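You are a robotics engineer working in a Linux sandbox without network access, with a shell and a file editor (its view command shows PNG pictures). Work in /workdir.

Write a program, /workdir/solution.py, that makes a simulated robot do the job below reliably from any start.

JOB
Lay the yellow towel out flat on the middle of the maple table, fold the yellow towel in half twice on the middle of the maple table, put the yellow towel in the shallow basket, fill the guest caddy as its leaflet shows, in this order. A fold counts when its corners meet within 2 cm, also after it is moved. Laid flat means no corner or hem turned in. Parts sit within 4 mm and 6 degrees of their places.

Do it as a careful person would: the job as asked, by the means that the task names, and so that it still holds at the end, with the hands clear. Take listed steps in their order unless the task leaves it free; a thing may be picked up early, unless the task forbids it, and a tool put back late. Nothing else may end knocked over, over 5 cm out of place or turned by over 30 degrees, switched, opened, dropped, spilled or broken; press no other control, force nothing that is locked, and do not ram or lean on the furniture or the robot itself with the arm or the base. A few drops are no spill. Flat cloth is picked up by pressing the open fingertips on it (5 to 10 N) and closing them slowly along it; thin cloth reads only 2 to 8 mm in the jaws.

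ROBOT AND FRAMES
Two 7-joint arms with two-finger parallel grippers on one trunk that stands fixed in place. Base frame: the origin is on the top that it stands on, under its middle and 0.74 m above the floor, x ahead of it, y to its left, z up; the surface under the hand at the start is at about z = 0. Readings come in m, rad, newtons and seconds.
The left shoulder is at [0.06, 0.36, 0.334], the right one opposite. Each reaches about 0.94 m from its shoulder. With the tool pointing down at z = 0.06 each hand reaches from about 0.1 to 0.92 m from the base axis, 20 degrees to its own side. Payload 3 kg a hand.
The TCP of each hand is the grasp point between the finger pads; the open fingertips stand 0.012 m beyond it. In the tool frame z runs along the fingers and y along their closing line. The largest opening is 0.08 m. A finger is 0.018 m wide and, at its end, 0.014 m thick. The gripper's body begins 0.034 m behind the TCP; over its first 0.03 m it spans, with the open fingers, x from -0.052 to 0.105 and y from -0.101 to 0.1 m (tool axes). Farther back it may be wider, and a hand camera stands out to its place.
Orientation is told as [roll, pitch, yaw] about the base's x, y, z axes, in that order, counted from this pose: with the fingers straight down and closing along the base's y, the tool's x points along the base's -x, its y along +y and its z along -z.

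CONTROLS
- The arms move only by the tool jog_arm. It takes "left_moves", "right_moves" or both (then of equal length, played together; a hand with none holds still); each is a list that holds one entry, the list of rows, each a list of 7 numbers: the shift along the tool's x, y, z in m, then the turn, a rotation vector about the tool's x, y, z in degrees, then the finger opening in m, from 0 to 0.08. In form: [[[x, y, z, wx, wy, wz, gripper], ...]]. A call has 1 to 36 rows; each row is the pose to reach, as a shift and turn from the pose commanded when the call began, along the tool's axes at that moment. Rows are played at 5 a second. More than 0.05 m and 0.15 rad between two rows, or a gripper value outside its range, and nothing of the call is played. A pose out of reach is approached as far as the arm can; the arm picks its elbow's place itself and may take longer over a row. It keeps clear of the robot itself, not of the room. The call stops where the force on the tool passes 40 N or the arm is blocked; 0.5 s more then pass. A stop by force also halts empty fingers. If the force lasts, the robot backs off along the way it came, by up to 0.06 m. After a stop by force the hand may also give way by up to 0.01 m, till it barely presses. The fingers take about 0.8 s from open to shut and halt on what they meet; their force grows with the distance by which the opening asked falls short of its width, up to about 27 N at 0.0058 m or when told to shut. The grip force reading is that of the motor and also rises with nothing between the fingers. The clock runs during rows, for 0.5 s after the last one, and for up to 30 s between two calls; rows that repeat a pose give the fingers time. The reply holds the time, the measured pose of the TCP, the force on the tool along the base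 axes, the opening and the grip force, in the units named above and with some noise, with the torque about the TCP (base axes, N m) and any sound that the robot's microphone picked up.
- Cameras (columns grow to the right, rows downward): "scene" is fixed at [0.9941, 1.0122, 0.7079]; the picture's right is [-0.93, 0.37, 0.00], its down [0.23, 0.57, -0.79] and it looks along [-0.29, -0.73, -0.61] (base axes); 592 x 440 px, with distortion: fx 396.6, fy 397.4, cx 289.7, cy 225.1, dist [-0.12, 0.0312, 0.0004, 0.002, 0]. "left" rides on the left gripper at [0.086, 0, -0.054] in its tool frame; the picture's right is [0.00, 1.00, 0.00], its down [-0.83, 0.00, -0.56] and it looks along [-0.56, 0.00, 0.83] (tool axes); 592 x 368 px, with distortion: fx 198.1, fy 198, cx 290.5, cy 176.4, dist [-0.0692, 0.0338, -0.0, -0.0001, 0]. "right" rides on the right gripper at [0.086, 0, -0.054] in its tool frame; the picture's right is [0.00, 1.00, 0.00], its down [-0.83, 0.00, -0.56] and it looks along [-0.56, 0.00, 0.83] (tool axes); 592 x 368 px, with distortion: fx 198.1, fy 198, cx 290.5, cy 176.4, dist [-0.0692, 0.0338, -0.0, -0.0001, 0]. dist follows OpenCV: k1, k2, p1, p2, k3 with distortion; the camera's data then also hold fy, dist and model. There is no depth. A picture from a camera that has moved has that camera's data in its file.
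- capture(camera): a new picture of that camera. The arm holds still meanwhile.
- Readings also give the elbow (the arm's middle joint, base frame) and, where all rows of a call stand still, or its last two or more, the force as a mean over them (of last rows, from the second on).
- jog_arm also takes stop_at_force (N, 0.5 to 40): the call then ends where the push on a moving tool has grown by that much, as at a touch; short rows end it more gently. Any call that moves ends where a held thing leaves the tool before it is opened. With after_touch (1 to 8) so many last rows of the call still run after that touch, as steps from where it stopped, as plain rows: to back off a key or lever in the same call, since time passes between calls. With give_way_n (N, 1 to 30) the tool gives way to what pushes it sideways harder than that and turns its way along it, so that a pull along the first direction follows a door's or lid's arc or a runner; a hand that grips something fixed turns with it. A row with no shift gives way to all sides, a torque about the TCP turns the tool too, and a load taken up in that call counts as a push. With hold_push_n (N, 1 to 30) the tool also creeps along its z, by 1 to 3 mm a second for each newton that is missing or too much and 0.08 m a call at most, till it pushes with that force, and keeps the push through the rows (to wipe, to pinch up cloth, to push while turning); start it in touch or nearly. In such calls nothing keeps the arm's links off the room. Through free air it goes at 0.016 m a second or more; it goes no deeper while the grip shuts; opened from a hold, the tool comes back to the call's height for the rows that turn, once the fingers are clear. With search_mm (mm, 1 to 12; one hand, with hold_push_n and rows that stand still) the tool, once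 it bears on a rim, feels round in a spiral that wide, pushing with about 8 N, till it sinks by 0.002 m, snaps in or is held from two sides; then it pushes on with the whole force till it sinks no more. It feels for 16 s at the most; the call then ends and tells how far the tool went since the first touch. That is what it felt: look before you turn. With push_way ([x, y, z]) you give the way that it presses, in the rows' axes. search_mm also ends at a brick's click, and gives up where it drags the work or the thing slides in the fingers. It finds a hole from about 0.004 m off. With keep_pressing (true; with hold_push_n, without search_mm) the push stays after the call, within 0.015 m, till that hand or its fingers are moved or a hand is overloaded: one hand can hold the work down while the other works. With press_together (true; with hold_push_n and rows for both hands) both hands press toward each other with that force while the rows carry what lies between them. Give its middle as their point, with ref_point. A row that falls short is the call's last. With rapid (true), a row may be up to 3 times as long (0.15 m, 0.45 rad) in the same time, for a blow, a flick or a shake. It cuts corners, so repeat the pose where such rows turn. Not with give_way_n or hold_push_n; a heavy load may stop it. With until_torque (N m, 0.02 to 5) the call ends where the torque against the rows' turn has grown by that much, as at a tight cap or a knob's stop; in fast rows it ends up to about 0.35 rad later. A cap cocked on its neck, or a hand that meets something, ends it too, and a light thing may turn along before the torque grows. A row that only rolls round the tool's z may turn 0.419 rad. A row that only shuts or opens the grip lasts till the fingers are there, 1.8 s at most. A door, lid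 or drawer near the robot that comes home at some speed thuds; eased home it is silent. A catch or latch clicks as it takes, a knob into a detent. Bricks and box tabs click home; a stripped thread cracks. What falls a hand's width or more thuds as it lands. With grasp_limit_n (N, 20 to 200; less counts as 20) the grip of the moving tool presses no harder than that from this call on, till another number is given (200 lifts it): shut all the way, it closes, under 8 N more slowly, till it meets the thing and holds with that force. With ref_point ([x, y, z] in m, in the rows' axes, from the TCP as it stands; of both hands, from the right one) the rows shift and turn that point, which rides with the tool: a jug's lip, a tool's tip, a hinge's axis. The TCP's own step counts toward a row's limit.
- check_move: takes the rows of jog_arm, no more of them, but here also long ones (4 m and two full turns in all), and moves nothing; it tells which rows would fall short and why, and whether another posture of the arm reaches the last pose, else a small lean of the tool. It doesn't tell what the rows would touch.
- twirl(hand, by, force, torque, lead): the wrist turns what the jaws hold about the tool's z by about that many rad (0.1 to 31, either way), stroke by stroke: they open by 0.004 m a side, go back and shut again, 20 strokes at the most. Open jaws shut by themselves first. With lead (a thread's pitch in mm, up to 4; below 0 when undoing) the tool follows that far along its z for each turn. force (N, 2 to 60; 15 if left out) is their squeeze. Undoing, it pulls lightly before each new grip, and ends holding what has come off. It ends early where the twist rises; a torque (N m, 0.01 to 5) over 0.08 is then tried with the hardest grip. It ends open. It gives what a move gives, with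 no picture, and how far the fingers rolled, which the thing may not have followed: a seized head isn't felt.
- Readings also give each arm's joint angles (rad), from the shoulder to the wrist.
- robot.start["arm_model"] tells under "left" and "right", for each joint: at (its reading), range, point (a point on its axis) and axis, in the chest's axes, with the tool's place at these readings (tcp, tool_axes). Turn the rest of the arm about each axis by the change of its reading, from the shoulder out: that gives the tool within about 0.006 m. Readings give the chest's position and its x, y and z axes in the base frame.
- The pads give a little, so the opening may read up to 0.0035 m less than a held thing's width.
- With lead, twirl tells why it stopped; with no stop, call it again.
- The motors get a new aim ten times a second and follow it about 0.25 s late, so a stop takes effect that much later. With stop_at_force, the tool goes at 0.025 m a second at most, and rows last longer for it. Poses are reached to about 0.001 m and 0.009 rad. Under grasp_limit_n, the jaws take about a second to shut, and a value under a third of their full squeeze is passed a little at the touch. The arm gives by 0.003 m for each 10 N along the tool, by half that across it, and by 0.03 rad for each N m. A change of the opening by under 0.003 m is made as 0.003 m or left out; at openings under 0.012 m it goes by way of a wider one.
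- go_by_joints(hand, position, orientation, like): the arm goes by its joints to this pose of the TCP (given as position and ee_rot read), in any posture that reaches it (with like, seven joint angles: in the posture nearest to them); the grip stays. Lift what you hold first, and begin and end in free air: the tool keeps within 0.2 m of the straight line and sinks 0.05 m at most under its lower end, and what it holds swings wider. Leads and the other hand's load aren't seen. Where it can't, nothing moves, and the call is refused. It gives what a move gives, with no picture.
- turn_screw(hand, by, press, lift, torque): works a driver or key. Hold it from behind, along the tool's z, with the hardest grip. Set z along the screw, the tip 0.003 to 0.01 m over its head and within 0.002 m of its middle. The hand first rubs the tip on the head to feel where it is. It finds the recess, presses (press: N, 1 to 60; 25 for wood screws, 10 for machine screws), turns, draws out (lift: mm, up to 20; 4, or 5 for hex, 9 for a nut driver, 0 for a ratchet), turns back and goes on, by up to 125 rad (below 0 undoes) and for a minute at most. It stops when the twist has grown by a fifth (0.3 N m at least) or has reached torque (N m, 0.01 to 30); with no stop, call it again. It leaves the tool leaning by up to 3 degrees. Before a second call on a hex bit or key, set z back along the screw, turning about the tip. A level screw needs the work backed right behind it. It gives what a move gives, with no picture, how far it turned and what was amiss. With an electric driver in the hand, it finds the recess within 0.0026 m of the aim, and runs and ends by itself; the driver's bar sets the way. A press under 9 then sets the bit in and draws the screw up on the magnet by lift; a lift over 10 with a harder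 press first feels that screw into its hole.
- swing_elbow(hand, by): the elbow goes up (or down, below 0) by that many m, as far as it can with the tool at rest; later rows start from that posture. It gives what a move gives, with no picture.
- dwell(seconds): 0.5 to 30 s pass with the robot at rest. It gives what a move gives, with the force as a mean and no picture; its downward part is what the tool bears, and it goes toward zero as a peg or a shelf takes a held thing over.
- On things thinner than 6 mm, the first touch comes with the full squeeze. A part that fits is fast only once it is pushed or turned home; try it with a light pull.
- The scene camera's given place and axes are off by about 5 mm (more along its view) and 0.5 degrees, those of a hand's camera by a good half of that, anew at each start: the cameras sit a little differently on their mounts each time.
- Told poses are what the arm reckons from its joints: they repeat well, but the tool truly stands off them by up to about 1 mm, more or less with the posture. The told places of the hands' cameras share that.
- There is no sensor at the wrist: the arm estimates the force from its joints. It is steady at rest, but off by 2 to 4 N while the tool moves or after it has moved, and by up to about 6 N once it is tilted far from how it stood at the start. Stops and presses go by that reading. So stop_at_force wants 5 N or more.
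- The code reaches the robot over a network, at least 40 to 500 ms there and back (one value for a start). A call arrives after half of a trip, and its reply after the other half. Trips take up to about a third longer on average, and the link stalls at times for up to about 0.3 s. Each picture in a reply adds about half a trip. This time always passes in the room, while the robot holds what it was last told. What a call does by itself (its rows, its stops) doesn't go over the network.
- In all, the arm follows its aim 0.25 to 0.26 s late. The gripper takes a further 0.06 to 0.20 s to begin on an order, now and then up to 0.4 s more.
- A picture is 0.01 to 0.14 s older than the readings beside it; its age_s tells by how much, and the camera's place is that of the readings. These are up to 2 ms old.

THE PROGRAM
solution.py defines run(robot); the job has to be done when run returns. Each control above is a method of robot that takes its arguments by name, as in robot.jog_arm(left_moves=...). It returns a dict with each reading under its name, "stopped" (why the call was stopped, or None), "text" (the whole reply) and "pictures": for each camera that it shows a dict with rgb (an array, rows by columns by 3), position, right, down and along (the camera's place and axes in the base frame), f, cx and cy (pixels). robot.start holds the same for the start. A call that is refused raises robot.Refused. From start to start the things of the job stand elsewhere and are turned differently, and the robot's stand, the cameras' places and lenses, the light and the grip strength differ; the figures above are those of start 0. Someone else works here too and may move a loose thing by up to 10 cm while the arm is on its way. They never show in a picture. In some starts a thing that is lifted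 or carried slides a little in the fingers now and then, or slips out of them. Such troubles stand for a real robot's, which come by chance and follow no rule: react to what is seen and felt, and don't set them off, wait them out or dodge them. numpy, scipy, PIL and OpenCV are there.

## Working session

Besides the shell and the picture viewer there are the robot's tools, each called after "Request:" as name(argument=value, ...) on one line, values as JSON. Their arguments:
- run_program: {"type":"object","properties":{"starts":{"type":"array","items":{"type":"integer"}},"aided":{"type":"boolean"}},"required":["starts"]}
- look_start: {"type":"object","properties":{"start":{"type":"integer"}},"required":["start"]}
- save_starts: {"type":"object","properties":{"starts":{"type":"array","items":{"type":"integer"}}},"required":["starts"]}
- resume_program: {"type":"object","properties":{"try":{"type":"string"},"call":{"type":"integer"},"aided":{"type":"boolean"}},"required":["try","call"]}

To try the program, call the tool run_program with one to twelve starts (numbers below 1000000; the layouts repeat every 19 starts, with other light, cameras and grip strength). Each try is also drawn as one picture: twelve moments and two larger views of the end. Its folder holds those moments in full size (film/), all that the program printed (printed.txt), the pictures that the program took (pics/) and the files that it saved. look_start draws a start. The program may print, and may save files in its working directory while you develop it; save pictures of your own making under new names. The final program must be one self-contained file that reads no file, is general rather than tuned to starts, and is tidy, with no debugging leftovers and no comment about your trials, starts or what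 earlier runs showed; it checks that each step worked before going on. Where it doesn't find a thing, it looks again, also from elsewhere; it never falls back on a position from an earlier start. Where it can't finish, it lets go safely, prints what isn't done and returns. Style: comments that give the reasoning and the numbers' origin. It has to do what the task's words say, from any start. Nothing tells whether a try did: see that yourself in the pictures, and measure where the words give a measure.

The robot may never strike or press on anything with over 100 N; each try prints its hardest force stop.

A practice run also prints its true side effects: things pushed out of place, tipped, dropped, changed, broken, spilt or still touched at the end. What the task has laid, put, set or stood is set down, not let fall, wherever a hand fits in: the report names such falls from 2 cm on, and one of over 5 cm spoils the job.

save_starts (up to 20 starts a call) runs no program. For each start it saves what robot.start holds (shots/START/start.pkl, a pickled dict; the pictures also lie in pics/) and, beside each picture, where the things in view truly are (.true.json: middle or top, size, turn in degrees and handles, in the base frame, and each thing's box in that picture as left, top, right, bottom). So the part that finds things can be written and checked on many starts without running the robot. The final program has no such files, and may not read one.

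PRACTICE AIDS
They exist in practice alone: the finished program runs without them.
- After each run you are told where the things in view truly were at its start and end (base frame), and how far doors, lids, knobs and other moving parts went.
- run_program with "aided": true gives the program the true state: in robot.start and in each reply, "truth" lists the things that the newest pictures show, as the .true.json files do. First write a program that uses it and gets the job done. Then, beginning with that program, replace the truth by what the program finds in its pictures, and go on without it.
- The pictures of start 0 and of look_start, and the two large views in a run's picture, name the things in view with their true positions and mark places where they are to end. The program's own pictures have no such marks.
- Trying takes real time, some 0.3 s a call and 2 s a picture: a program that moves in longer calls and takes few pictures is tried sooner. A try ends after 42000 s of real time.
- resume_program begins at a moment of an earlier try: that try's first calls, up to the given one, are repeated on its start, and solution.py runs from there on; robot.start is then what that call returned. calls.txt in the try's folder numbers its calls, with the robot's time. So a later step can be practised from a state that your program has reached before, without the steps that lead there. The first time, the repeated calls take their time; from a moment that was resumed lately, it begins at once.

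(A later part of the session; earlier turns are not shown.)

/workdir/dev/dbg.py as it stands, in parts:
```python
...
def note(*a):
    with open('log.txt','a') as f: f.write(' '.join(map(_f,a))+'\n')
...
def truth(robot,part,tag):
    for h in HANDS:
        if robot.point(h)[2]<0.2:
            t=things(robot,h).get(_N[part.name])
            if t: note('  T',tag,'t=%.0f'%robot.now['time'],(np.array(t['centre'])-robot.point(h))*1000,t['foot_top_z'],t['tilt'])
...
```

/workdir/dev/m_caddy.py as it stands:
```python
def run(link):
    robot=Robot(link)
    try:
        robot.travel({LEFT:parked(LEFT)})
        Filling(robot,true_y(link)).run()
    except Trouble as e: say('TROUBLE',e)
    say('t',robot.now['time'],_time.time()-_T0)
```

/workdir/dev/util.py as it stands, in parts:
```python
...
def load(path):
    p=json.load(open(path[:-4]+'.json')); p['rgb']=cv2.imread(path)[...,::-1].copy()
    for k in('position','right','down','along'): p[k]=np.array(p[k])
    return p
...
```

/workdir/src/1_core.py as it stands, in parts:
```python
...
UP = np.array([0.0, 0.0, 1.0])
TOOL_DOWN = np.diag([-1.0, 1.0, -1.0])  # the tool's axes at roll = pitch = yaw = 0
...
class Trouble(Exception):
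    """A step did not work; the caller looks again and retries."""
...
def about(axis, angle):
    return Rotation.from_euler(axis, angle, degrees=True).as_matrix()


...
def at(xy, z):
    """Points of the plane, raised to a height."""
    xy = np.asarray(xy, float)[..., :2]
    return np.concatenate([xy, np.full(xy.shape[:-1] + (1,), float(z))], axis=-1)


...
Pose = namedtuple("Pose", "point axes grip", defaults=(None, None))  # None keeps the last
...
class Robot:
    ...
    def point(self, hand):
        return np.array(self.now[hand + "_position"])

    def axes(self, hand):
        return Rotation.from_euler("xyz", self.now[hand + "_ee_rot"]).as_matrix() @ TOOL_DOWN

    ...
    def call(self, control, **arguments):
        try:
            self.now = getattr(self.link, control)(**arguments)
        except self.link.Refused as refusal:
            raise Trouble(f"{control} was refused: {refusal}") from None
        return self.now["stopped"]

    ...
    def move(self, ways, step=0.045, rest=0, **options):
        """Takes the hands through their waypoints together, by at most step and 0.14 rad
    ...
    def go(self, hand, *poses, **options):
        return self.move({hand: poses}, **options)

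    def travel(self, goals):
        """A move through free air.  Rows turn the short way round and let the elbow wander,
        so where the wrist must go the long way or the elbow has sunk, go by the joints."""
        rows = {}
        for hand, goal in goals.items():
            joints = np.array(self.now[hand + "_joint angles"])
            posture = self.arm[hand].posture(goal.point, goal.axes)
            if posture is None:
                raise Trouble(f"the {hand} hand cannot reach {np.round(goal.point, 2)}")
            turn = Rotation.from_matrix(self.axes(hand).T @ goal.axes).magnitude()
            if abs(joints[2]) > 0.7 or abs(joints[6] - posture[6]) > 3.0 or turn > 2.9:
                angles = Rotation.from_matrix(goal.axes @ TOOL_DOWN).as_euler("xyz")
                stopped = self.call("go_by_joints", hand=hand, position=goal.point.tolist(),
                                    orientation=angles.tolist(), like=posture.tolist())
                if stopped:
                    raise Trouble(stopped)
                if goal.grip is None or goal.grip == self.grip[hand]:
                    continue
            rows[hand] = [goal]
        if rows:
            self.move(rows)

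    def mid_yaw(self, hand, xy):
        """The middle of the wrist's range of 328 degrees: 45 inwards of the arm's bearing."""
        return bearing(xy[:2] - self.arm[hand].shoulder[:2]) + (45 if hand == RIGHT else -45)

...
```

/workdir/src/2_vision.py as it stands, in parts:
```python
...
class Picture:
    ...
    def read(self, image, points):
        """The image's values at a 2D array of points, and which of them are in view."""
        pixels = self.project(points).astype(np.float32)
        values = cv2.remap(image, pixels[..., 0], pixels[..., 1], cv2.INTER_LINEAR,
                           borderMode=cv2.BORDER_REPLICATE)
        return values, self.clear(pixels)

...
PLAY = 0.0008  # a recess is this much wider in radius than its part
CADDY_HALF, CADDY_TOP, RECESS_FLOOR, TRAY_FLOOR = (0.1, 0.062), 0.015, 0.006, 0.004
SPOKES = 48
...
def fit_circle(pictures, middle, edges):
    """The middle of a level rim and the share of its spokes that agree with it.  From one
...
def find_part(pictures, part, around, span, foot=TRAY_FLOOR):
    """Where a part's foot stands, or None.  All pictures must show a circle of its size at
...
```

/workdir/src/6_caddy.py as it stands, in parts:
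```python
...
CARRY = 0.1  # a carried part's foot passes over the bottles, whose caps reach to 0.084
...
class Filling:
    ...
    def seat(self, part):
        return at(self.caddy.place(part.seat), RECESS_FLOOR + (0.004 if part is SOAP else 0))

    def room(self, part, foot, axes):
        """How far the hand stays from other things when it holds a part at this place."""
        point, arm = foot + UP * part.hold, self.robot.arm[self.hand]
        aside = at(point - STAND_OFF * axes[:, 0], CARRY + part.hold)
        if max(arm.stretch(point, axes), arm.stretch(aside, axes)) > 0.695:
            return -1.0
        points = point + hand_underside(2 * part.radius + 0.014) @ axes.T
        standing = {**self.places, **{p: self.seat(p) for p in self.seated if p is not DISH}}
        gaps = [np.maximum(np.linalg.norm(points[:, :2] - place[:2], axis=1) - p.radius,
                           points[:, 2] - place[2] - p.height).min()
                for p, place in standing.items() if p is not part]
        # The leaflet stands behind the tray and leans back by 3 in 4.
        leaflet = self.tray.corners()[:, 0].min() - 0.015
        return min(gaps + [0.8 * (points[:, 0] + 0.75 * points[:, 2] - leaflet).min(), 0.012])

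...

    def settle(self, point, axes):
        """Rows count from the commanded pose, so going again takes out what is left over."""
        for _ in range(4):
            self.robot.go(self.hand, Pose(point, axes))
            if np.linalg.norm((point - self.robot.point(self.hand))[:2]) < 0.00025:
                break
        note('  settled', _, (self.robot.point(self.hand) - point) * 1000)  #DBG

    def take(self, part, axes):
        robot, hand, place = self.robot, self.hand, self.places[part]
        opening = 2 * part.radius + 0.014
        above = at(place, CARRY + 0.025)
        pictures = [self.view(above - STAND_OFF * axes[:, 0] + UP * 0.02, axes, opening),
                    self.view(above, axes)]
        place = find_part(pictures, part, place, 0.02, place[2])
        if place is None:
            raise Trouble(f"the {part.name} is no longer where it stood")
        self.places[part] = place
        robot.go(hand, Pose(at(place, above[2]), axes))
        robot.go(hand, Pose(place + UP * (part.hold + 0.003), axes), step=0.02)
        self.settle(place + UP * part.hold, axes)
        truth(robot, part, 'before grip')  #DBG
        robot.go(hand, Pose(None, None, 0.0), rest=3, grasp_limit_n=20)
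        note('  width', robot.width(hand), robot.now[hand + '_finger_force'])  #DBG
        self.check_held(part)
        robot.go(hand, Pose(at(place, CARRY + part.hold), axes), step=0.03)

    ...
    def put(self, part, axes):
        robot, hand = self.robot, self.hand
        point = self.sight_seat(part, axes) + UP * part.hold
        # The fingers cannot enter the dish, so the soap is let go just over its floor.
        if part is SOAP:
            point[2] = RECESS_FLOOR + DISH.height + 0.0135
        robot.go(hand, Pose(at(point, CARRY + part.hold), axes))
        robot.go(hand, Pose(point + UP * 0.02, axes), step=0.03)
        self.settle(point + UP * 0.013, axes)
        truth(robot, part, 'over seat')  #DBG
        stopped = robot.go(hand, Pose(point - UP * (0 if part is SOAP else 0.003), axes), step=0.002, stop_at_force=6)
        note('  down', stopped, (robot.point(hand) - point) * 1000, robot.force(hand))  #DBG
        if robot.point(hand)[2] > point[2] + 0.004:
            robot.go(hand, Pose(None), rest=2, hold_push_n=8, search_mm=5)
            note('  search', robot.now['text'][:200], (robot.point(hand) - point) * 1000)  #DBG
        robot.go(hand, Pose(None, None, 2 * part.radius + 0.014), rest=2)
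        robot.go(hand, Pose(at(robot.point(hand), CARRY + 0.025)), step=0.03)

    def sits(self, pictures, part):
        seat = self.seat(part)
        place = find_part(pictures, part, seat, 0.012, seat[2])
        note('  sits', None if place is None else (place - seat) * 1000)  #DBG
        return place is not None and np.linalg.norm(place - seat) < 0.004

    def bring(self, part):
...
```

Request:
run_program(starts=[190,191], aided=true)

```text
start 190: the program ran to its end; ended at 136 s after 104 calls; force stops 0; side effects: gc candle is still touched; picture: runs/040_start190/film.png
truly, at the start (base frame, m): yellow towel middle [0.537, 0.179, 0.022], its own corners [[0.521, 0.118, 0.003], [0.447, 0.237, 0.004], [0.51, 0.242, 0.041], [0.593, 0.085, 0.003]], 29% lying open; middle of the maple table top [0.46, 0.18, 0.0], turned 90.0 degrees; towel basket top [0.507, 0.483, 0.008], turned 110.0 degrees; bamboo guest caddy middle [0.648, -0.106, 0.008], turned -94.0 degrees; mini shampoo middle [0.406, -0.099, 0.043], turned 91.0 degrees; mini lotion middle [0.408, -0.255, 0.043], turned 91.0 degrees; mini body wash middle [0.406, -0.149, 0.043], turned 91.0 degrees; votive candle middle [0.407, -0.202, 0.025], turned 91.0 degrees; round guest dish middle [0.476, -0.112, 0.015], turned 91.0 degrees; guest cup middle [0.478, -0.242, 0.039], turned 91.0 degrees; round guest soap middle [0.479, -0.179, 0.015], turned 91.0 degrees; shallow basket middle [0.507, 0.483, 0.023], turned 110.0 degrees; gray toiletry tray middle [0.444, -0.177, 0.007], turned 91.0 degrees
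truly, at the end (base frame, m): yellow towel middle [0.537, 0.179, 0.022], its own corners [[0.521, 0.118, 0.003], [0.447, 0.237, 0.004], [0.51, 0.242, 0.041], [0.593, 0.085, 0.003]], 29% lying open; middle of the maple table top [0.46, 0.18, 0.0], turned 90.0 degrees; towel basket top [0.507, 0.483, 0.008], turned 110.0 degrees; bamboo guest caddy middle [0.647, -0.106, 0.008], turned -93.0 degrees; mini shampoo middle [0.685, -0.032, 0.044], turned 91.0 degrees; mini lotion middle [0.68, -0.123, 0.044], turned 120.0 degrees; mini body wash middle [0.683, -0.077, 0.044], turned 81.0 degrees; votive candle middle [0.634, -0.221, 0.122], turned -147.0 degrees; round guest dish middle [0.476, -0.112, 0.015], turned 91.0 degrees; guest cup middle [0.478, -0.242, 0.039], turned 91.0 degrees; round guest soap middle [0.479, -0.179, 0.015], turned 91.0 degrees; gray toiletry tray middle [0.444, -0.177, 0.007], turned 91.0 degrees; shallow basket middle [0.507, 0.483, 0.023], turned 110.0 degrees; red t-shirt middle [0.347, -0.461, 0.036], its own corners (two of the hem, then the upper outer ends) [[0.426, -0.457, 0.005], [0.354, -0.465, 0.005], [0.298, -0.363, 0.005], [0.402, -0.538, 0.005]], the middle of its top edge [0.263, -0.438, 0.009], 20% lying open; small wash tub middle [0.35, -0.452, 0.023], turned 90.0 degrees; small towel tub middle [0.312, 0.791, 0.023], turned 102.0 degrees
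TROUBLE a hand fell 70 mm short
t 136.3 564.8

start 191: the program ran to its end; ended at 171 s after 118 calls; force stops 0; side effects: none; picture: runs/040_start191/film.png
truly, at the start (base frame, m): yellow towel middle [0.537, 0.279, 0.022], its own corners [[0.521, 0.218, 0.003], [0.447, 0.337, 0.004], [0.51, 0.342, 0.041], [0.593, 0.185, 0.003]], 29% lying open; middle of the maple table top [0.46, 0.28, 0.0], turned 90.0 degrees; towel basket top [0.512, 0.521, 0.008], turned 81.0 degrees; bamboo guest caddy middle [0.651, 0.011, 0.008], turned 82.0 degrees; mini shampoo middle [0.433, -0.015, 0.043], turned 78.0 degrees; mini lotion middle [0.401, -0.168, 0.043], turned 78.0 degrees; mini body wash middle [0.423, -0.064, 0.043], turned 78.0 degrees; votive candle middle [0.412, -0.116, 0.025], turned 78.0 degrees; round guest dish middle [0.498, -0.043, 0.015], turned 78.0 degrees; guest cup middle [0.472, -0.17, 0.039], turned 78.0 degrees; round guest soap middle [0.487, -0.109, 0.015], turned 78.0 degrees; shallow basket middle [0.512, 0.521, 0.023], turned 81.0 degrees; gray toiletry tray middle [0.453, -0.099, 0.007], turned 78.0 degrees; guest caddy leaflet middle [0.201, 0.006, 0.133], turned 78.0 degrees
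truly, at the end (base frame, m): yellow towel middle [0.537, 0.279, 0.022], its own corners [[0.521, 0.218, 0.003], [0.447, 0.337, 0.004], [0.51, 0.342, 0.041], [0.593, 0.185, 0.003]], 29% lying open; towel basket top [0.512, 0.521, 0.008], turned 81.0 degrees; bamboo guest caddy middle [0.651, 0.011, 0.008], turned 82.0 degrees; mini shampoo middle [0.608, -0.061, 0.044], turned 78.0 degrees; mini lotion middle [0.62, 0.03, 0.044], turned 118.0 degrees; mini body wash middle [0.614, -0.015, 0.044], turned 79.0 degrees; votive candle middle [0.628, 0.082, 0.026], turned 128.0 degrees; round guest dish middle [0.498, -0.043, 0.015], turned 78.0 degrees; guest cup middle [0.472, -0.17, 0.039], turned 78.0 degrees; gray toiletry tray middle [0.453, -0.099, 0.007], turned 78.0 degrees; red t-shirt middle [0.347, -0.361, 0.036], its own corners (two of the hem, then the upper outer ends) [[0.426, -0.357, 0.005], [0.354, -0.365, 0.005], [0.298, -0.263, 0.005], [0.402, -0.438, 0.005]], the middle of its top edge [0.263, -0.338, 0.009], 20% lying open; small wash tub middle [0.35, -0.352, 0.023], turned 90.0 degrees; guest caddy leaflet middle [0.201, 0.006, 0.133], turned 78.0 degrees
TROUBLE the candle does not sit in its place
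t 170.3 684.9
```

```bash
cd /workdir/runs; cat 040_start190/log.txt; echo; cat 040_start191/log.txt; tail -5 040_start190/calls.txt | cut -c1-400
```

```text
caddy merit 2.12
caddy merit 2.49
calibrated right [0.647,-0.106] -93.22 0.9583 [0.3,0.7,-0.2,0.6,1.7,-3.5]
tray merit 0.78
shampoo merit 0.81 share 0.98 foot 0.0035
body wash merit 0.94 share 0.98 foot 0.0035
lotion merit 0.93 share 0.97 foot 0.0039
candle merit 0.91 share 1.00 foot 0.0037
dish merit 0.45 share 0.65 foot 0.0042
soap merit 0.93 share 1.00 foot 0.0038
cup merit 0.85 share 1.00 foot 0.0036
shampoo grip 110 110 0 [12.0,12.0]
shampoo merit 0.83 share 0.90 foot 0.0043
  settled 1 [0.038,-0.186,0.109]
  T before grip t=41 [0.1,0.7,-13.4] [0.004, 0.082] 0
  width 0.029 17.6
  seat 0.4618 1 [0.11,0.359] [0.101,0.311]
  settled 0 [0.11,-0.162,0.5]
  T over seat t=52 [-0.5,-0.2,-13.5] [0.019, 0.097] 0
  down None [0.31,0.038,-0.5] [-1.3,0.7,2.5]
shampoo merit 0.64 share 0.75 foot 0.0060
  sits [-0.793,0.226,0.0]
  T seated t=58 [0.8,0.7,-77.6] [0.005, 0.083] 0
body wash grip 100 90 0 [12.0,11.1]
body wash merit 0.93 share 0.93 foot 0.0042
  settled 3 [-0.285,0.012,-0.055]
  T before grip t=69 [0.0,0.6,-13.1] [0.004, 0.082] 0
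  width 0.029 18.6
  seat 0.6125 1 [0.464,0.114] [0.363,0.137]
  settled 3 [-0.561,0.011,0.6]
  T over seat t=82 [0.4,-0.2,-13.6] [0.019, 0.097] 0
  down stopped in row 9 (right hand): the force on the tool changed by as much as was asked; the commanded pose now lies on the row's line, as far along as the tool got [0.839,0.511,-0.5] [-0.6,-0.8,-0.9]
body wash merit 0.90 share 0.83 foot 0.0060
  sits [0.816,-0.122,0.0]
  T seated t=89 [1.3,0.4,-80.8] [0.005, 0.083] 0
lotion grip 60 90 0 [11.8,11.1]
lotion merit 0.82 share 0.86 foot 0.0043
  settled 2 [-0.053,-0.149,-0.323]
  T before grip t=99 [0.8,0.8,-13.0] [0.004, 0.082] 0
  width 0.029 18.1
  seat 0.8594 1 [0.331,0.002] [0.17,-0.002]
  settled 0 [-0.146,0.15,0.4]
  T over seat t=110 [-0.3,0.7,-13.4] [0.019, 0.097] 0
  down stopped in row 9 (right hand): the force on the tool changed by as much as was asked; the commanded pose now lies on the row's line, as far along as the tool got [0.254,0.05,-0.8] [1.5,-0.3,-0.7]
lotion merit 0.90 share 1.00 foot 0.0060
  sits [-0.191,0.18,0.0]
  T seated t=116 [0.5,0.8,-81.7] [0.005, 0.083] 0
candle grip 140 -60 12 [12.0,12.0]
candle merit 0.92 share 1.00 foot 0.0029
  settled 3 [0.148,0.692,-0.012]
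  T before grip t=128 [0.0,-0.5,-14.9] [0.004, 0.046] 0
  width 0.0416 18.3
TROUBLE a hand fell 70 mm short
t 136.3 564.8

caddy merit 2.33
caddy merit 1.87
calibrated left [0.652,0.012] 82.69 0.9688 [2.3,1.0,-4.0,-3.6,-1.4,-3.6]
tray merit 0.75
shampoo merit 0.94 share 0.99 foot 0.0042
body wash merit 0.94 share 0.98 foot 0.0045
lotion merit 0.85 share 0.91 foot 0.0044
candle merit 0.92 share 1.00 foot 0.0045
dish merit 0.45 share 0.68 foot 0.0043
soap merit 0.94 share 0.99 foot 0.0040
cup merit 0.80 share 1.00 foot 0.0043
shampoo grip -120 -120 0 [12.0,12.0]
shampoo merit 0.95 share 0.89 foot 0.0040
  settled 3 [-0.089,0.389,-0.435]
  T before grip t=54 [-0.7,-0.2,-12.6] [0.004, 0.082] 0
  width 0.029 20
  seat 0.3889 1 [-0.688,-0.571] [-0.65,-0.551]
  settled 0 [-0.204,0.003,-0.4]
  T over seat t=64 [-1.3,-0.8,-12.6] [0.019, 0.097] 0
  down None [-0.004,0.203,-0.8] [0.1,0.5,3.7]
shampoo merit 0.95 share 0.96 foot 0.0060
  sits [0.112,-0.634,0.0]
  T seated t=71 [-0.5,-1.1,-80.8] [0.005, 0.083] 0
body wash grip -100 -100 0 [12.0,11.0]
body wash merit 0.90 share 0.94 foot 0.0042
  settled 1 [0.169,-0.13,-0.553]
  T before grip t=81 [-0.9,0.3,-12.6] [0.004, 0.082] 0
  width 0.029 20.7
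  seat 0.5958 1 [-0.345,-0.679] [-0.315,-0.742]
  settled 3 [-0.004,-0.716,0.2]
  T over seat t=96 [-0.7,-0.6,-12.2] [0.019, 0.098] 0
  down None [0.696,-0.416,-1.4] [-0.2,-0.9,3.2]
body wash merit 0.95 share 0.98 foot 0.0060
  sits [0.336,-0.399,0.0]
  T seated t=102 [-0.6,0.1,-80.3] [0.005, 0.083] 0
lotion grip -140 -100 0 [10.6,11.0]
lotion merit 0.95 share 0.92 foot 0.0041
  settled 3 [-0.185,0.651,0.217]
  T before grip t=116 [-1.0,-0.2,-13.3] [0.004, 0.082] 0
  width 0.029 20.5
  seat 0.8802 1 [-0.138,-0.688] [-0.116,-0.664]
  settled 1 [-0.167,-0.132,-0.5]
  T over seat t=128 [-0.6,-0.8,-13.5] [0.018, 0.096] 0
  down None [0.033,-0.232,-0.7] [1.9,-1.8,2.8]
lotion merit 0.95 share 0.98 foot 0.0060
  sits [0.48,-0.662,0.0]
  T seated t=134 [0.1,-0.5,-81.0] [0.005, 0.083] 0
candle grip 0 50 0 [11.8,10.1]
candle merit 0.90 share 1.00 foot 0.0038
  settled 3 [0.397,-0.463,-0.079]
  T before grip t=149 [-1.5,0.7,-15.7] [0.004, 0.046] 0
  width 0.0413 17.2
  seat 0.7569 0.9583 [0.492,-0.659] [0.502,-0.671]
  settled 3 [-0.435,0.297,0.7]
  T over seat t=164 [-1.7,-0.7,-15.7] [0.02, 0.062] 0
  down None [0.765,-0.403,-1.7] [1.3,-2.2,2.5]
candle merit 0.01 share 0.90 foot 0.0060
  sits None
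TROUBLE the candle does not sit in its place
t 170.3 684.9
100 127.9 s jog_arm
101 128.1 s capture
102 130.6 s jog_arm
103 132.1 s jog_arm
104 136.3 s jog_arm
```

```bash
cd /workdir; python3 - <<'EOF'
s=open('/workdir/src/6_caddy.py').read()
a=s.index('    def settle'); b=s.index('    def take(')
s=s[:a]+'''    def lower(self, point, axes):
        """Straight down to a point.  Rows count from the commanded pose, so the short last
        move takes out what the long one left over."""
        robot, hand = self.robot, self.hand
        robot.go(hand, Pose(at(point, robot.point(hand)[2]), axes), Pose(point + UP * 0.012), step=0.025)
        note('  first', (self.robot.point(self.hand) - point) * 1000)  #DBG
        robot.go(hand, Pose(point, axes), step=0.006)
        note('  settled', (self.robot.point(self.hand) - point) * 1000)  #DBG

'''+s[b:]
s=s.replace('''        robot.go(hand, Pose(at(place, above[2]), axes))
        robot.go(hand, Pose(place + UP * (part.hold + 0.003), axes), step=0.02)
        self.settle(place + UP * part.hold, axes)
''','''        self.lower(place + UP * part.hold, axes)
''').replace('''        robot.go(hand, Pose(at(point, CARRY + part.hold), axes))
        robot.go(hand, Pose(point + UP * 0.02, axes), step=0.03)
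        self.settle(point + UP * 0.013, axes)
''','''        self.lower(point + UP * 0.014, axes)
''').replace(".min(), 0.012])",".min(), 0.008])")
s=s.replace('''        place = find_part(pictures, part, seat, 0.012, seat[2])
        note('  sits', None if place is None else (place - seat) * 1000)  #DBG
        return place is not None and np.linalg.norm(place - seat) < 0.004
''','''        rim, share = fit_circle(pictures, seat + UP * part.rim, part.edges)
        note('  sits', share, (rim - UP * part.rim - seat) * 1000)  #DBG
        return share > 0.4 and np.linalg.norm(rim - UP * part.rim - seat) < 0.004
''')
s=s.replace("        truth(robot, part, 'before grip')  #DBG\n","").replace("        truth(robot, part, 'over seat')  #DBG\n","        if part in (DISH, SOAP, CUP): truth(robot, part, 'over seat')  #DBG\n")
open('/workdir/src/6_caddy.py','w').write(s)
s=open('/workdir/src/2_vision.py').read()
s=s.replace("(0.1, 0.062), 0.015, 0.006, 0.004","(0.1, 0.062), 0.015, 0.005, 0.004")
open('/workdir/src/2_vision.py','w').write(s)
s=open('/workdir/src/1_core.py').read()
a=s.index('    def travel'); b=s.index('    def mid_yaw')
s=s[:a]+'''    def travel(self, goals):
        """A move through free air.  Rows turn the short way round, so a long turn of the
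        wrist starts with a plain roll.  They also let the elbow wander, so an arm whose
        elbow has sunk goes by its joints."""
        rows = {}
        for hand, goal in goals.items():
            joints = np.array(self.now[hand + "_joint angles"])
            posture = self.arm[hand].posture(goal.point, goal.axes)
            if posture is None:
                raise Trouble(f"the {hand} hand cannot reach {np.round(goal.point, 2)}")
            roll = np.degrees(posture[6] - joints[6])
            if abs(joints[2]) > 0.7 and self.point(hand)[2] > 0.2 and goal.point[2] > 0.2:
                angles = Rotation.from_matrix(goal.axes @ TOOL_DOWN).as_euler("xyz")
                stopped = self.call("go_by_joints", hand=hand, position=goal.point.tolist(),
                                    orientation=angles.tolist(), like=posture.tolist())
                if stopped:
                    raise Trouble(stopped)
            elif abs(roll) > 75:
                self.go(hand, *(Pose(None, self.axes(hand) @ about("z", roll * k)) for k in (0.4, 0.8)))
            rows[hand] = [goal]
        self.move(rows)

'''+s[b:]
open('/workdir/src/1_core.py','w').write(s)
EOF
python3 build.py dev/m_caddy.py; python3 - <<'EOF'
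import pickle,numpy as np
st=pickle.load(open('/workdir/shots/0/start.pkl','rb'))
m=st['arm_model']['right']; print(m['axis'][6],m['tool_axes'],m['range'])
EOF
```

```text
816 lines
[0.0, -0.0003, -1.0] [[-1.0, 0.0015, 0.0], [0.0015, 1.0, -0.0003], [0.0, -0.0003, -1.0]] [[-2.86234, 2.86234], [-1.72788, 1.72788], [-2.86234, 2.86234], [0.10472, 3.03687], [-2.86234, 2.86234], [-0.57596, 3.12414], [-3.64774, 2.07694]]
```

Request:
run_program(starts=[190,191,192,193,194,196,205,206], aided=true)

```text
start 190: the program ran to its end; ended at 137 s after 96 calls; force stops 0; side effects: none; picture: runs/041_start190/film.png
truly, at the start (base frame, m): yellow towel middle [0.537, 0.179, 0.022], its own corners [[0.521, 0.118, 0.003], [0.447, 0.237, 0.004], [0.51, 0.242, 0.041], [0.593, 0.085, 0.003]], 29% lying open; middle of the maple table top [0.46, 0.18, 0.0], turned 90.0 degrees; towel basket top [0.507, 0.483, 0.008], turned 110.0 degrees; bamboo guest caddy middle [0.648, -0.106, 0.008], turned -94.0 degrees; mini shampoo middle [0.406, -0.099, 0.043], turned 91.0 degrees; mini lotion middle [0.408, -0.255, 0.043], turned 91.0 degrees; mini body wash middle [0.406, -0.149, 0.043], turned 91.0 degrees; votive candle middle [0.407, -0.202, 0.025], turned 91.0 degrees; round guest dish middle [0.476, -0.112, 0.015], turned 91.0 degrees; guest cup middle [0.478, -0.242, 0.039], turned 91.0 degrees; round guest soap middle [0.479, -0.179, 0.015], turned 91.0 degrees; shallow basket middle [0.507, 0.483, 0.023], turned 110.0 degrees; gray toiletry tray middle [0.444, -0.177, 0.007], turned 91.0 degrees
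truly, at the end (base frame, m): yellow towel middle [0.537, 0.179, 0.022], its own corners [[0.521, 0.118, 0.003], [0.447, 0.237, 0.004], [0.51, 0.242, 0.041], [0.593, 0.085, 0.003]], 29% lying open; middle of the maple table top [0.46, 0.18, 0.0], turned 90.0 degrees; towel basket top [0.507, 0.483, 0.008], turned 110.0 degrees; bamboo guest caddy middle [0.647, -0.106, 0.008], turned -93.0 degrees; mini shampoo middle [0.685, -0.032, 0.044], turned 91.0 degrees; mini lotion middle [0.68, -0.123, 0.044], turned 91.0 degrees; mini body wash middle [0.681, -0.078, 0.044], turned 91.0 degrees; votive candle middle [0.675, -0.177, 0.026], turned 31.0 degrees; round guest dish middle [0.476, -0.112, 0.015], turned 91.0 degrees; guest cup middle [0.478, -0.242, 0.039], turned 91.0 degrees; round guest soap middle [0.479, -0.179, 0.015], turned 91.0 degrees; gray toiletry tray middle [0.444, -0.177, 0.007], turned 91.0 degrees; guest caddy leaflet middle [0.193, -0.07, 0.133], turned 99.0 degrees; shallow basket middle [0.507, 0.483, 0.023], turned 110.0 degrees; small wash tub middle [0.35, -0.452, 0.023], turned 90.0 degrees; red t-shirt middle [0.347, -0.461, 0.036], its own corners (two of the hem, then the upper outer ends) [[0.426, -0.457, 0.005], [0.354, -0.465, 0.005], [0.298, -0.363, 0.005], [0.402, -0.538, 0.005]], the middle of its top edge [0.263, -0.438, 0.009], 20% lying open
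TROUBLE the dish is no longer where it stood
t 136.2 596.3

start 191: the program ran to its end; ended at 37 s after 16 calls; force stops 0; side effects: none; picture: runs/041_start191/film.png
truly, at the start (base frame, m): yellow towel middle [0.537, 0.279, 0.022], its own corners [[0.521, 0.218, 0.003], [0.447, 0.337, 0.004], [0.51, 0.342, 0.041], [0.593, 0.185, 0.003]], 29% lying open; middle of the maple table top [0.46, 0.28, 0.0], turned 90.0 degrees; towel basket top [0.512, 0.521, 0.008], turned 81.0 degrees; bamboo guest caddy middle [0.651, 0.011, 0.008], turned 82.0 degrees; mini shampoo middle [0.433, -0.015, 0.043], turned 78.0 degrees; mini lotion middle [0.401, -0.168, 0.043], turned 78.0 degrees; mini body wash middle [0.423, -0.064, 0.043], turned 78.0 degrees; votive candle middle [0.412, -0.116, 0.025], turned 78.0 degrees; round guest dish middle [0.498, -0.043, 0.015], turned 78.0 degrees; guest cup middle [0.472, -0.17, 0.039], turned 78.0 degrees; round guest soap middle [0.487, -0.109, 0.015], turned 78.0 degrees; shallow basket middle [0.512, 0.521, 0.023], turned 81.0 degrees; gray toiletry tray middle [0.453, -0.099, 0.007], turned 78.0 degrees; guest caddy leaflet middle [0.201, 0.006, 0.133], turned 78.0 degrees
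truly, at the end (base frame, m): yellow towel middle [0.537, 0.279, 0.022], its own corners [[0.521, 0.218, 0.003], [0.447, 0.337, 0.004], [0.51, 0.342, 0.041], [0.593, 0.185, 0.003]], 29% lying open; towel basket top [0.512, 0.521, 0.008], turned 81.0 degrees; bamboo guest caddy middle [0.651, 0.011, 0.008], turned 82.0 degrees; mini shampoo middle [0.433, -0.015, 0.043], turned 78.0 degrees; mini lotion middle [0.401, -0.168, 0.043], turned 78.0 degrees; mini body wash middle [0.423, -0.064, 0.043], turned 78.0 degrees; votive candle middle [0.412, -0.116, 0.025], turned 78.0 degrees; round guest dish middle [0.498, -0.043, 0.015], turned 78.0 degrees; guest cup middle [0.472, -0.17, 0.039], turned 78.0 degrees; round guest soap middle [0.487, -0.109, 0.015], turned 78.0 degrees; gray toiletry tray middle [0.453, -0.099, 0.007], turned 78.0 degrees; red t-shirt middle [0.347, -0.361, 0.036], its own corners (two of the hem, then the upper outer ends) [[0.426, -0.357, 0.005], [0.354, -0.365, 0.005], [0.298, -0.263, 0.005], [0.402, -0.438, 0.005]], the middle of its top edge [0.263, -0.338, 0.009], 20% lying open; small wash tub middle [0.35, -0.352, 0.023], turned 90.0 degrees; guest caddy leaflet middle [0.201, 0.006, 0.133], turned 78.0 degrees
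TROUBLE a hand fell 227 mm short
t 36.9 127

start 192: the program ran to its end; ended at 115 s after 73 calls; force stops 0; side effects: none; picture: runs/041_start192/film.png
truly, at the start (base frame, m): yellow towel middle [0.537, 0.279, 0.022], its own corners [[0.521, 0.218, 0.003], [0.447, 0.337, 0.004], [0.51, 0.342, 0.041], [0.593, 0.185, 0.003]], 29% lying open; middle of the maple table top [0.46, 0.28, 0.0], turned 90.0 degrees; towel basket top [0.494, 0.623, 0.008], turned 108.0 degrees; bamboo guest caddy middle [0.632, -0.13, 0.008], turned -99.0 degrees; mini shampoo middle [0.415, 0.006, 0.043], turned 90.0 degrees; mini lotion middle [0.415, -0.15, 0.043], turned 90.0 degrees; mini body wash middle [0.415, -0.044, 0.043], turned 90.0 degrees; votive candle middle [0.415, -0.097, 0.025], turned 90.0 degrees; round guest dish middle [0.485, -0.008, 0.015], turned 90.0 degrees; guest cup middle [0.485, -0.138, 0.039], turned 90.0 degrees; round guest soap middle [0.487, -0.075, 0.015], turned 90.0 degrees; gray toiletry tray middle [0.452, -0.072, 0.007], turned 90.0 degrees; shallow basket middle [0.494, 0.623, 0.023], turned 108.0 degrees; guest caddy leaflet middle [0.216, 0.035, 0.133], turned 98.0 degrees; red t-shirt middle [0.347, -0.361, 0.036], its own corners (two of the hem, then the upper outer ends) [[0.426, -0.357, 0.005], [0.354, -0.365, 0.005], [0.298, -0.263, 0.005], [0.402, -0.438, 0.005]], the middle of its top edge [0.263, -0.338, 0.009], 20% lying open
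truly, at the end (base frame, m): yellow towel middle [0.537, 0.279, 0.022], its own corners [[0.521, 0.218, 0.003], [0.447, 0.337, 0.004], [0.51, 0.342, 0.041], [0.593, 0.185, 0.003]], 29% lying open; middle of the maple table top [0.46, 0.28, 0.0], turned 90.0 degrees; towel basket top [0.494, 0.623, 0.008], turned 108.0 degrees; bamboo guest caddy middle [0.638, -0.131, 0.008], turned -100.0 degrees; mini shampoo middle [0.684, -0.062, 0.044], turned 87.0 degrees; mini lotion middle [0.668, -0.154, 0.044], turned 89.0 degrees; mini body wash middle [0.676, -0.107, 0.044], turned 79.0 degrees; votive candle middle [0.415, -0.097, 0.025], turned 90.0 degrees; round guest dish middle [0.485, -0.008, 0.015], turned 90.0 degrees; guest cup middle [0.485, -0.138, 0.039], turned 90.0 degrees; round guest soap middle [0.487, -0.075, 0.015], turned 90.0 degrees; gray toiletry tray middle [0.452, -0.072, 0.007], turned 90.0 degrees; shallow basket middle [0.494, 0.623, 0.023], turned 108.0 degrees; red t-shirt middle [0.347, -0.361, 0.036], its own corners (two of the hem, then the upper outer ends) [[0.426, -0.357, 0.005], [0.354, -0.365, 0.005], [0.298, -0.263, 0.005], [0.402, -0.438, 0.005]], the middle of its top edge [0.263, -0.338, 0.009], 20% lying open; small wash tub middle [0.35, -0.352, 0.023], turned 90.0 degrees
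TROUBLE the lotion does not sit in its place
t 115.1 544.9

start 193: the program ran to its end; ended at 136 s after 95 calls; force stops 0; side effects: none; picture: runs/041_start193/film.png
truly, at the start (base frame, m): yellow towel middle [0.537, 0.179, 0.022], its own corners [[0.521, 0.118, 0.003], [0.447, 0.237, 0.004], [0.51, 0.242, 0.041], [0.593, 0.085, 0.003]], 29% lying open; middle of the maple table top [0.46, 0.18, 0.0], turned 90.0 degrees; towel basket top [0.534, 0.545, 0.008], turned 103.0 degrees; bamboo guest caddy middle [0.636, -0.131, 0.008], turned -83.0 degrees; mini shampoo middle [0.419, -0.094, 0.043], turned 93.0 degrees; mini lotion middle [0.427, -0.25, 0.043], turned 93.0 degrees; mini body wash middle [0.422, -0.144, 0.043], turned 93.0 degrees; votive candle middle [0.425, -0.197, 0.025], turned 93.0 degrees; round guest dish middle [0.49, -0.105, 0.015], turned 93.0 degrees; guest cup middle [0.497, -0.235, 0.039], turned 93.0 degrees; round guest soap middle [0.495, -0.172, 0.015], turned 93.0 degrees; gray toiletry tray middle [0.46, -0.17, 0.007], turned 93.0 degrees; shallow basket middle [0.534, 0.545, 0.023], turned 103.0 degrees; red t-shirt middle [0.347, -0.461, 0.036], its own corners (two of the hem, then the upper outer ends) [[0.426, -0.457, 0.005], [0.354, -0.465, 0.005], [0.298, -0.363, 0.005], [0.402, -0.538, 0.005]], the middle of its top edge [0.263, -0.438, 0.009], 20% lying open
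truly, at the end (base frame, m): yellow towel middle [0.537, 0.179, 0.022], its own corners [[0.521, 0.118, 0.003], [0.447, 0.237, 0.004], [0.51, 0.242, 0.041], [0.593, 0.085, 0.003]], 29% lying open; middle of the maple table top [0.46, 0.18, 0.0], turned 90.0 degrees; towel basket top [0.534, 0.545, 0.008], turned 103.0 degrees; bamboo guest caddy middle [0.635, -0.131, 0.008], turned -83.0 degrees; mini shampoo middle [0.658, -0.051, 0.044], turned 92.0 degrees; mini lotion middle [0.669, -0.142, 0.044], turned 92.0 degrees; mini body wash middle [0.664, -0.097, 0.044], turned 93.0 degrees; votive candle middle [0.675, -0.195, 0.026], turned 23.0 degrees; round guest dish middle [0.49, -0.105, 0.015], turned 93.0 degrees; guest cup middle [0.497, -0.235, 0.039], turned 93.0 degrees; round guest soap middle [0.495, -0.172, 0.015], turned 93.0 degrees; gray toiletry tray middle [0.46, -0.17, 0.007], turned 93.0 degrees; guest caddy leaflet middle [0.198, -0.076, 0.133], turned 98.0 degrees; shallow basket middle [0.534, 0.545, 0.023], turned 103.0 degrees; small wash tub middle [0.35, -0.452, 0.023], turned 90.0 degrees; red t-shirt middle [0.347, -0.461, 0.036], its own corners (two of the hem, then the upper outer ends) [[0.426, -0.457, 0.005], [0.354, -0.465, 0.005], [0.298, -0.363, 0.005], [0.402, -0.538, 0.005]], the middle of its top edge [0.263, -0.438, 0.009], 20% lying open
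TROUBLE the dish is no longer where it stood
t 135.9 590

start 194: the program ran to its end; ended at 133 s after 94 calls; force stops 0; side effects: none; picture: runs/041_start194/film.png
truly, at the start (base frame, m): yellow towel middle [0.537, 0.229, 0.022], its own corners [[0.521, 0.168, 0.003], [0.447, 0.287, 0.004], [0.51, 0.292, 0.041], [0.593, 0.135, 0.003]], 29% lying open; middle of the maple table top [0.46, 0.23, 0.0], turned 90.0 degrees; towel basket top [0.522, 0.573, 0.008], turned 80.0 degrees; bamboo guest caddy middle [0.633, -0.095, 0.008], turned 95.0 degrees; mini shampoo middle [0.404, -0.067, 0.043], turned 96.0 degrees; mini lotion middle [0.421, -0.222, 0.043], turned 96.0 degrees; mini body wash middle [0.41, -0.117, 0.043], turned 96.0 degrees; votive candle middle [0.415, -0.169, 0.025], turned 96.0 degrees; round guest dish middle [0.475, -0.073, 0.015], turned 96.0 degrees; guest cup middle [0.49, -0.202, 0.039], turned 96.0 degrees; round guest soap middle [0.485, -0.14, 0.015], turned 96.0 degrees; shallow basket middle [0.522, 0.573, 0.023], turned 80.0 degrees; gray toiletry tray middle [0.45, -0.14, 0.007], turned 96.0 degrees; guest caddy leaflet middle [0.217, -0.022, 0.133], turned 92.0 degrees
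truly, at the end (base frame, m): yellow towel middle [0.537, 0.229, 0.022], its own corners [[0.521, 0.168, 0.003], [0.447, 0.287, 0.004], [0.51, 0.292, 0.041], [0.593, 0.135, 0.003]], 29% lying open; middle of the maple table top [0.46, 0.23, 0.0], turned 90.0 degrees; towel basket top [0.522, 0.573, 0.008], turned 80.0 degrees; bamboo guest caddy middle [0.633, -0.095, 0.008], turned 95.0 degrees; mini shampoo middle [0.607, -0.174, 0.044], turned 96.0 degrees; mini lotion middle [0.599, -0.082, 0.044], turned 96.0 degrees; mini body wash middle [0.603, -0.128, 0.044], turned 96.0 degrees; votive candle middle [0.594, -0.029, 0.026], turned 97.0 degrees; round guest dish middle [0.475, -0.073, 0.015], turned 96.0 degrees; guest cup middle [0.49, -0.202, 0.039], turned 96.0 degrees; round guest soap middle [0.485, -0.14, 0.015], turned 96.0 degrees; gray toiletry tray middle [0.45, -0.14, 0.007], turned 96.0 degrees; guest caddy leaflet middle [0.217, -0.022, 0.133], turned 92.0 degrees; shallow basket middle [0.522, 0.573, 0.023], turned 80.0 degrees; small wash tub middle [0.35, -0.402, 0.023], turned 90.0 degrees; red t-shirt middle [0.347, -0.411, 0.036], its own corners (two of the hem, then the upper outer ends) [[0.426, -0.407, 0.005], [0.354, -0.415, 0.005], [0.298, -0.313, 0.005], [0.402, -0.488, 0.005]], the middle of its top edge [0.263, -0.388, 0.009], 20% lying open
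TROUBLE the dish is no longer where it stood
t 132.9 590.2

start 196: the program ran to its end; ended at 127 s after 96 calls; force stops 0; side effects: none; picture: runs/041_start196/film.png
truly, at the start (base frame, m): yellow towel middle [0.537, 0.079, 0.022], its own corners [[0.521, 0.018, 0.003], [0.447, 0.137, 0.004], [0.51, 0.142, 0.041], [0.593, -0.015, 0.003]], 29% lying open; middle of the maple table top [0.46, 0.08, 0.0], turned 90.0 degrees; towel basket top [0.529, 0.389, 0.008], turned 107.0 degrees; bamboo guest caddy middle [0.64, -0.317, 0.008], turned -95.0 degrees; mini shampoo middle [0.408, -0.192, 0.043], turned 90.0 degrees; mini lotion middle [0.408, -0.348, 0.043], turned 90.0 degrees; mini body wash middle [0.408, -0.242, 0.043], turned 90.0 degrees; votive candle middle [0.408, -0.295, 0.025], turned 90.0 degrees; round guest dish middle [0.478, -0.206, 0.015], turned 90.0 degrees; guest cup middle [0.478, -0.336, 0.039], turned 90.0 degrees; round guest soap middle [0.48, -0.273, 0.015], turned 90.0 degrees; gray toiletry tray middle [0.445, -0.27, 0.007], turned 90.0 degrees; guest caddy leaflet middle [0.247, -0.148, 0.133], turned 87.0 degrees; shallow basket middle [0.529, 0.389, 0.023], turned 107.0 degrees; red t-shirt middle [0.347, -0.561, 0.036], its own corners (two of the hem, then the upper outer ends) [[0.426, -0.557, 0.005], [0.354, -0.565, 0.005], [0.298, -0.463, 0.005], [0.402, -0.638, 0.005]], the middle of its top edge [0.263, -0.538, 0.009], 20% lying open; small wash tub middle [0.35, -0.552, 0.023], turned 90.0 degrees
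truly, at the end (base frame, m): yellow towel middle [0.537, 0.079, 0.022], its own corners [[0.521, 0.018, 0.003], [0.447, 0.137, 0.004], [0.51, 0.142, 0.041], [0.593, -0.015, 0.003]], 29% lying open; middle of the maple table top [0.46, 0.08, 0.0], turned 90.0 degrees; towel basket top [0.529, 0.389, 0.008], turned 107.0 degrees; bamboo guest caddy middle [0.64, -0.316, 0.008], turned -95.0 degrees; mini shampoo middle [0.68, -0.243, 0.044], turned 90.0 degrees; mini lotion middle [0.672, -0.335, 0.044], turned 90.0 degrees; mini body wash middle [0.676, -0.289, 0.044], turned 90.0 degrees; votive candle middle [0.666, -0.387, 0.026], turned 30.0 degrees; round guest dish middle [0.478, -0.206, 0.015], turned 90.0 degrees; guest cup middle [0.478, -0.336, 0.039], turned 90.0 degrees; round guest soap middle [0.48, -0.273, 0.015], turned 90.0 degrees; gray toiletry tray middle [0.445, -0.27, 0.007], turned 90.0 degrees; guest caddy leaflet middle [0.247, -0.148, 0.133], turned 87.0 degrees; shallow basket middle [0.529, 0.389, 0.023], turned 107.0 degrees; small towel tub middle [0.281, 0.68, 0.023], turned 91.0 degrees; small wash tub middle [0.35, -0.552, 0.023], turned 90.0 degrees
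TROUBLE the dish is no longer where it stood
t 126.8 565.9

start 205: the program ran to its end; ended at 139 s after 94 calls; force stops 0; side effects: none; picture: runs/041_start205/film.png
truly, at the start (base frame, m): yellow towel middle [0.537, -0.121, 0.022], its own corners [[0.521, -0.182, 0.003], [0.447, -0.063, 0.004], [0.51, -0.058, 0.041], [0.593, -0.215, 0.003]], 29% lying open; middle of the maple table top [0.46, -0.12, 0.0], turned 90.0 degrees; towel basket top [0.512, 0.164, 0.008], turned 80.0 degrees; bamboo guest caddy middle [0.65, -0.441, 0.008], turned 85.0 degrees; mini shampoo middle [0.408, -0.402, 0.043], turned 99.0 degrees; mini lotion middle [0.431, -0.556, 0.043], turned 99.0 degrees; mini body wash middle [0.415, -0.451, 0.043], turned 99.0 degrees; votive candle middle [0.423, -0.504, 0.025], turned 99.0 degrees; round guest dish middle [0.479, -0.405, 0.015], turned 99.0 degrees; guest cup middle [0.499, -0.534, 0.039], turned 99.0 degrees; round guest soap middle [0.491, -0.471, 0.015], turned 99.0 degrees; gray toiletry tray middle [0.456, -0.473, 0.007], turned 99.0 degrees; shallow basket middle [0.512, 0.164, 0.023], turned 80.0 degrees; guest caddy leaflet middle [0.235, -0.405, 0.133], turned 89.0 degrees; red t-shirt middle [0.347, -0.761, 0.036], its own corners (two of the hem, then the upper outer ends) [[0.426, -0.757, 0.005], [0.354, -0.765, 0.005], [0.298, -0.663, 0.005], [0.402, -0.838, 0.005]], the middle of its top edge [0.263, -0.738, 0.009], 20% lying open; small wash tub middle [0.35, -0.752, 0.023], turned 90.0 degrees
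truly, at the end (base frame, m): yellow towel middle [0.537, -0.121, 0.022], its own corners [[0.521, -0.182, 0.003], [0.447, -0.063, 0.004], [0.51, -0.058, 0.041], [0.593, -0.215, 0.003]], 29% lying open; middle of the maple table top [0.46, -0.12, 0.0], turned 90.0 degrees; towel basket top [0.512, 0.164, 0.008], turned 80.0 degrees; bamboo guest caddy middle [0.65, -0.441, 0.008], turned 85.0 degrees; mini shampoo middle [0.609, -0.513, 0.044], turned 96.0 degrees; mini lotion middle [0.62, -0.421, 0.044], turned 98.0 degrees; mini body wash middle [0.614, -0.468, 0.044], turned 98.0 degrees; votive candle middle [0.625, -0.37, 0.026], turned 99.0 degrees; round guest dish middle [0.479, -0.405, 0.015], turned 99.0 degrees; guest cup middle [0.499, -0.534, 0.039], turned 99.0 degrees; round guest soap middle [0.491, -0.471, 0.015], turned 99.0 degrees; gray toiletry tray middle [0.456, -0.473, 0.007], turned 99.0 degrees; guest caddy leaflet middle [0.235, -0.405, 0.133], turned 89.0 degrees; small towel tub middle [0.327, 0.529, 0.023], turned 91.0 degrees; small wash tub middle [0.35, -0.752, 0.023], turned 90.0 degrees; red t-shirt middle [0.347, -0.761, 0.036], its own corners (two of the hem, then the upper outer ends) [[0.426, -0.757, 0.005], [0.354, -0.765, 0.005], [0.298, -0.663, 0.005], [0.402, -0.838, 0.005]], the middle of its top edge [0.263, -0.738, 0.009], 20% lying open
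TROUBLE the dish is no longer where it stood
t 138.2 601.4

start 206: the program ran to its end; ended at 32 s after 27 calls; force stops 0; side effects: none; picture: runs/041_start206/film.png
truly, at the start (base frame, m): yellow towel middle [0.537, 0.279, 0.022], its own corners [[0.521, 0.218, 0.003], [0.447, 0.337, 0.004], [0.51, 0.342, 0.041], [0.593, 0.185, 0.003]], 29% lying open; middle of the maple table top [0.46, 0.28, 0.0], turned 90.0 degrees; towel basket top [0.525, 0.553, 0.008], turned 65.0 degrees; bamboo guest caddy middle [0.637, -0.123, 0.008], turned -179.0 degrees; mini shampoo middle [0.408, 0.008, 0.043], turned 90.0 degrees; mini lotion middle [0.408, -0.148, 0.043], turned 90.0 degrees; mini body wash middle [0.408, -0.042, 0.043], turned 90.0 degrees; votive candle middle [0.408, -0.095, 0.025], turned 90.0 degrees; round guest dish middle [0.478, -0.006, 0.015], turned 90.0 degrees; guest cup middle [0.478, -0.136, 0.039], turned 90.0 degrees; round guest soap middle [0.48, -0.073, 0.015], turned 90.0 degrees; shallow basket middle [0.525, 0.553, 0.023], turned 65.0 degrees; gray toiletry tray middle [0.445, -0.07, 0.007], turned 90.0 degrees; guest caddy leaflet middle [0.205, 0.037, 0.133], turned 93.0 degrees; red t-shirt middle [0.347, -0.361, 0.036], its own corners (two of the hem, then the upper outer ends) [[0.426, -0.357, 0.005], [0.354, -0.365, 0.005], [0.298, -0.263, 0.005], [0.402, -0.438, 0.005]], the middle of its top edge [0.263, -0.338, 0.009], 20% lying open
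truly, at the end (base frame, m): yellow towel middle [0.537, 0.279, 0.022], its own corners [[0.521, 0.218, 0.003], [0.447, 0.337, 0.004], [0.51, 0.342, 0.041], [0.593, 0.185, 0.003]], 29% lying open; middle of the maple table top [0.46, 0.28, 0.0], turned 90.0 degrees; towel basket top [0.525, 0.553, 0.008], turned 65.0 degrees; bamboo guest caddy middle [0.637, -0.123, 0.008], turned -179.0 degrees; mini shampoo middle [0.408, 0.008, 0.043], turned 90.0 degrees; mini lotion middle [0.408, -0.148, 0.043], turned 90.0 degrees; mini body wash middle [0.408, -0.042, 0.043], turned 90.0 degrees; votive candle middle [0.408, -0.095, 0.025], turned 90.0 degrees; round guest dish middle [0.478, -0.006, 0.015], turned 90.0 degrees; guest cup middle [0.478, -0.136, 0.039], turned 90.0 degrees; round guest soap middle [0.48, -0.073, 0.015], turned 90.0 degrees; gray toiletry tray middle [0.445, -0.07, 0.007], turned 90.0 degrees; guest caddy leaflet middle [0.205, 0.037, 0.133], turned 93.0 degrees; shallow basket middle [0.525, 0.553, 0.023], turned 65.0 degrees; small wash tub middle [0.35, -0.352, 0.023], turned 90.0 degrees; red t-shirt middle [0.347, -0.361, 0.036], its own corners (two of the hem, then the upper outer ends) [[0.426, -0.357, 0.005], [0.354, -0.365, 0.005], [0.298, -0.263, 0.005], [0.402, -0.438, 0.005]], the middle of its top edge [0.263, -0.338, 0.009], 20% lying open
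TROUBLE the shampoo is no longer where it stood
t 32.1 127.2
```

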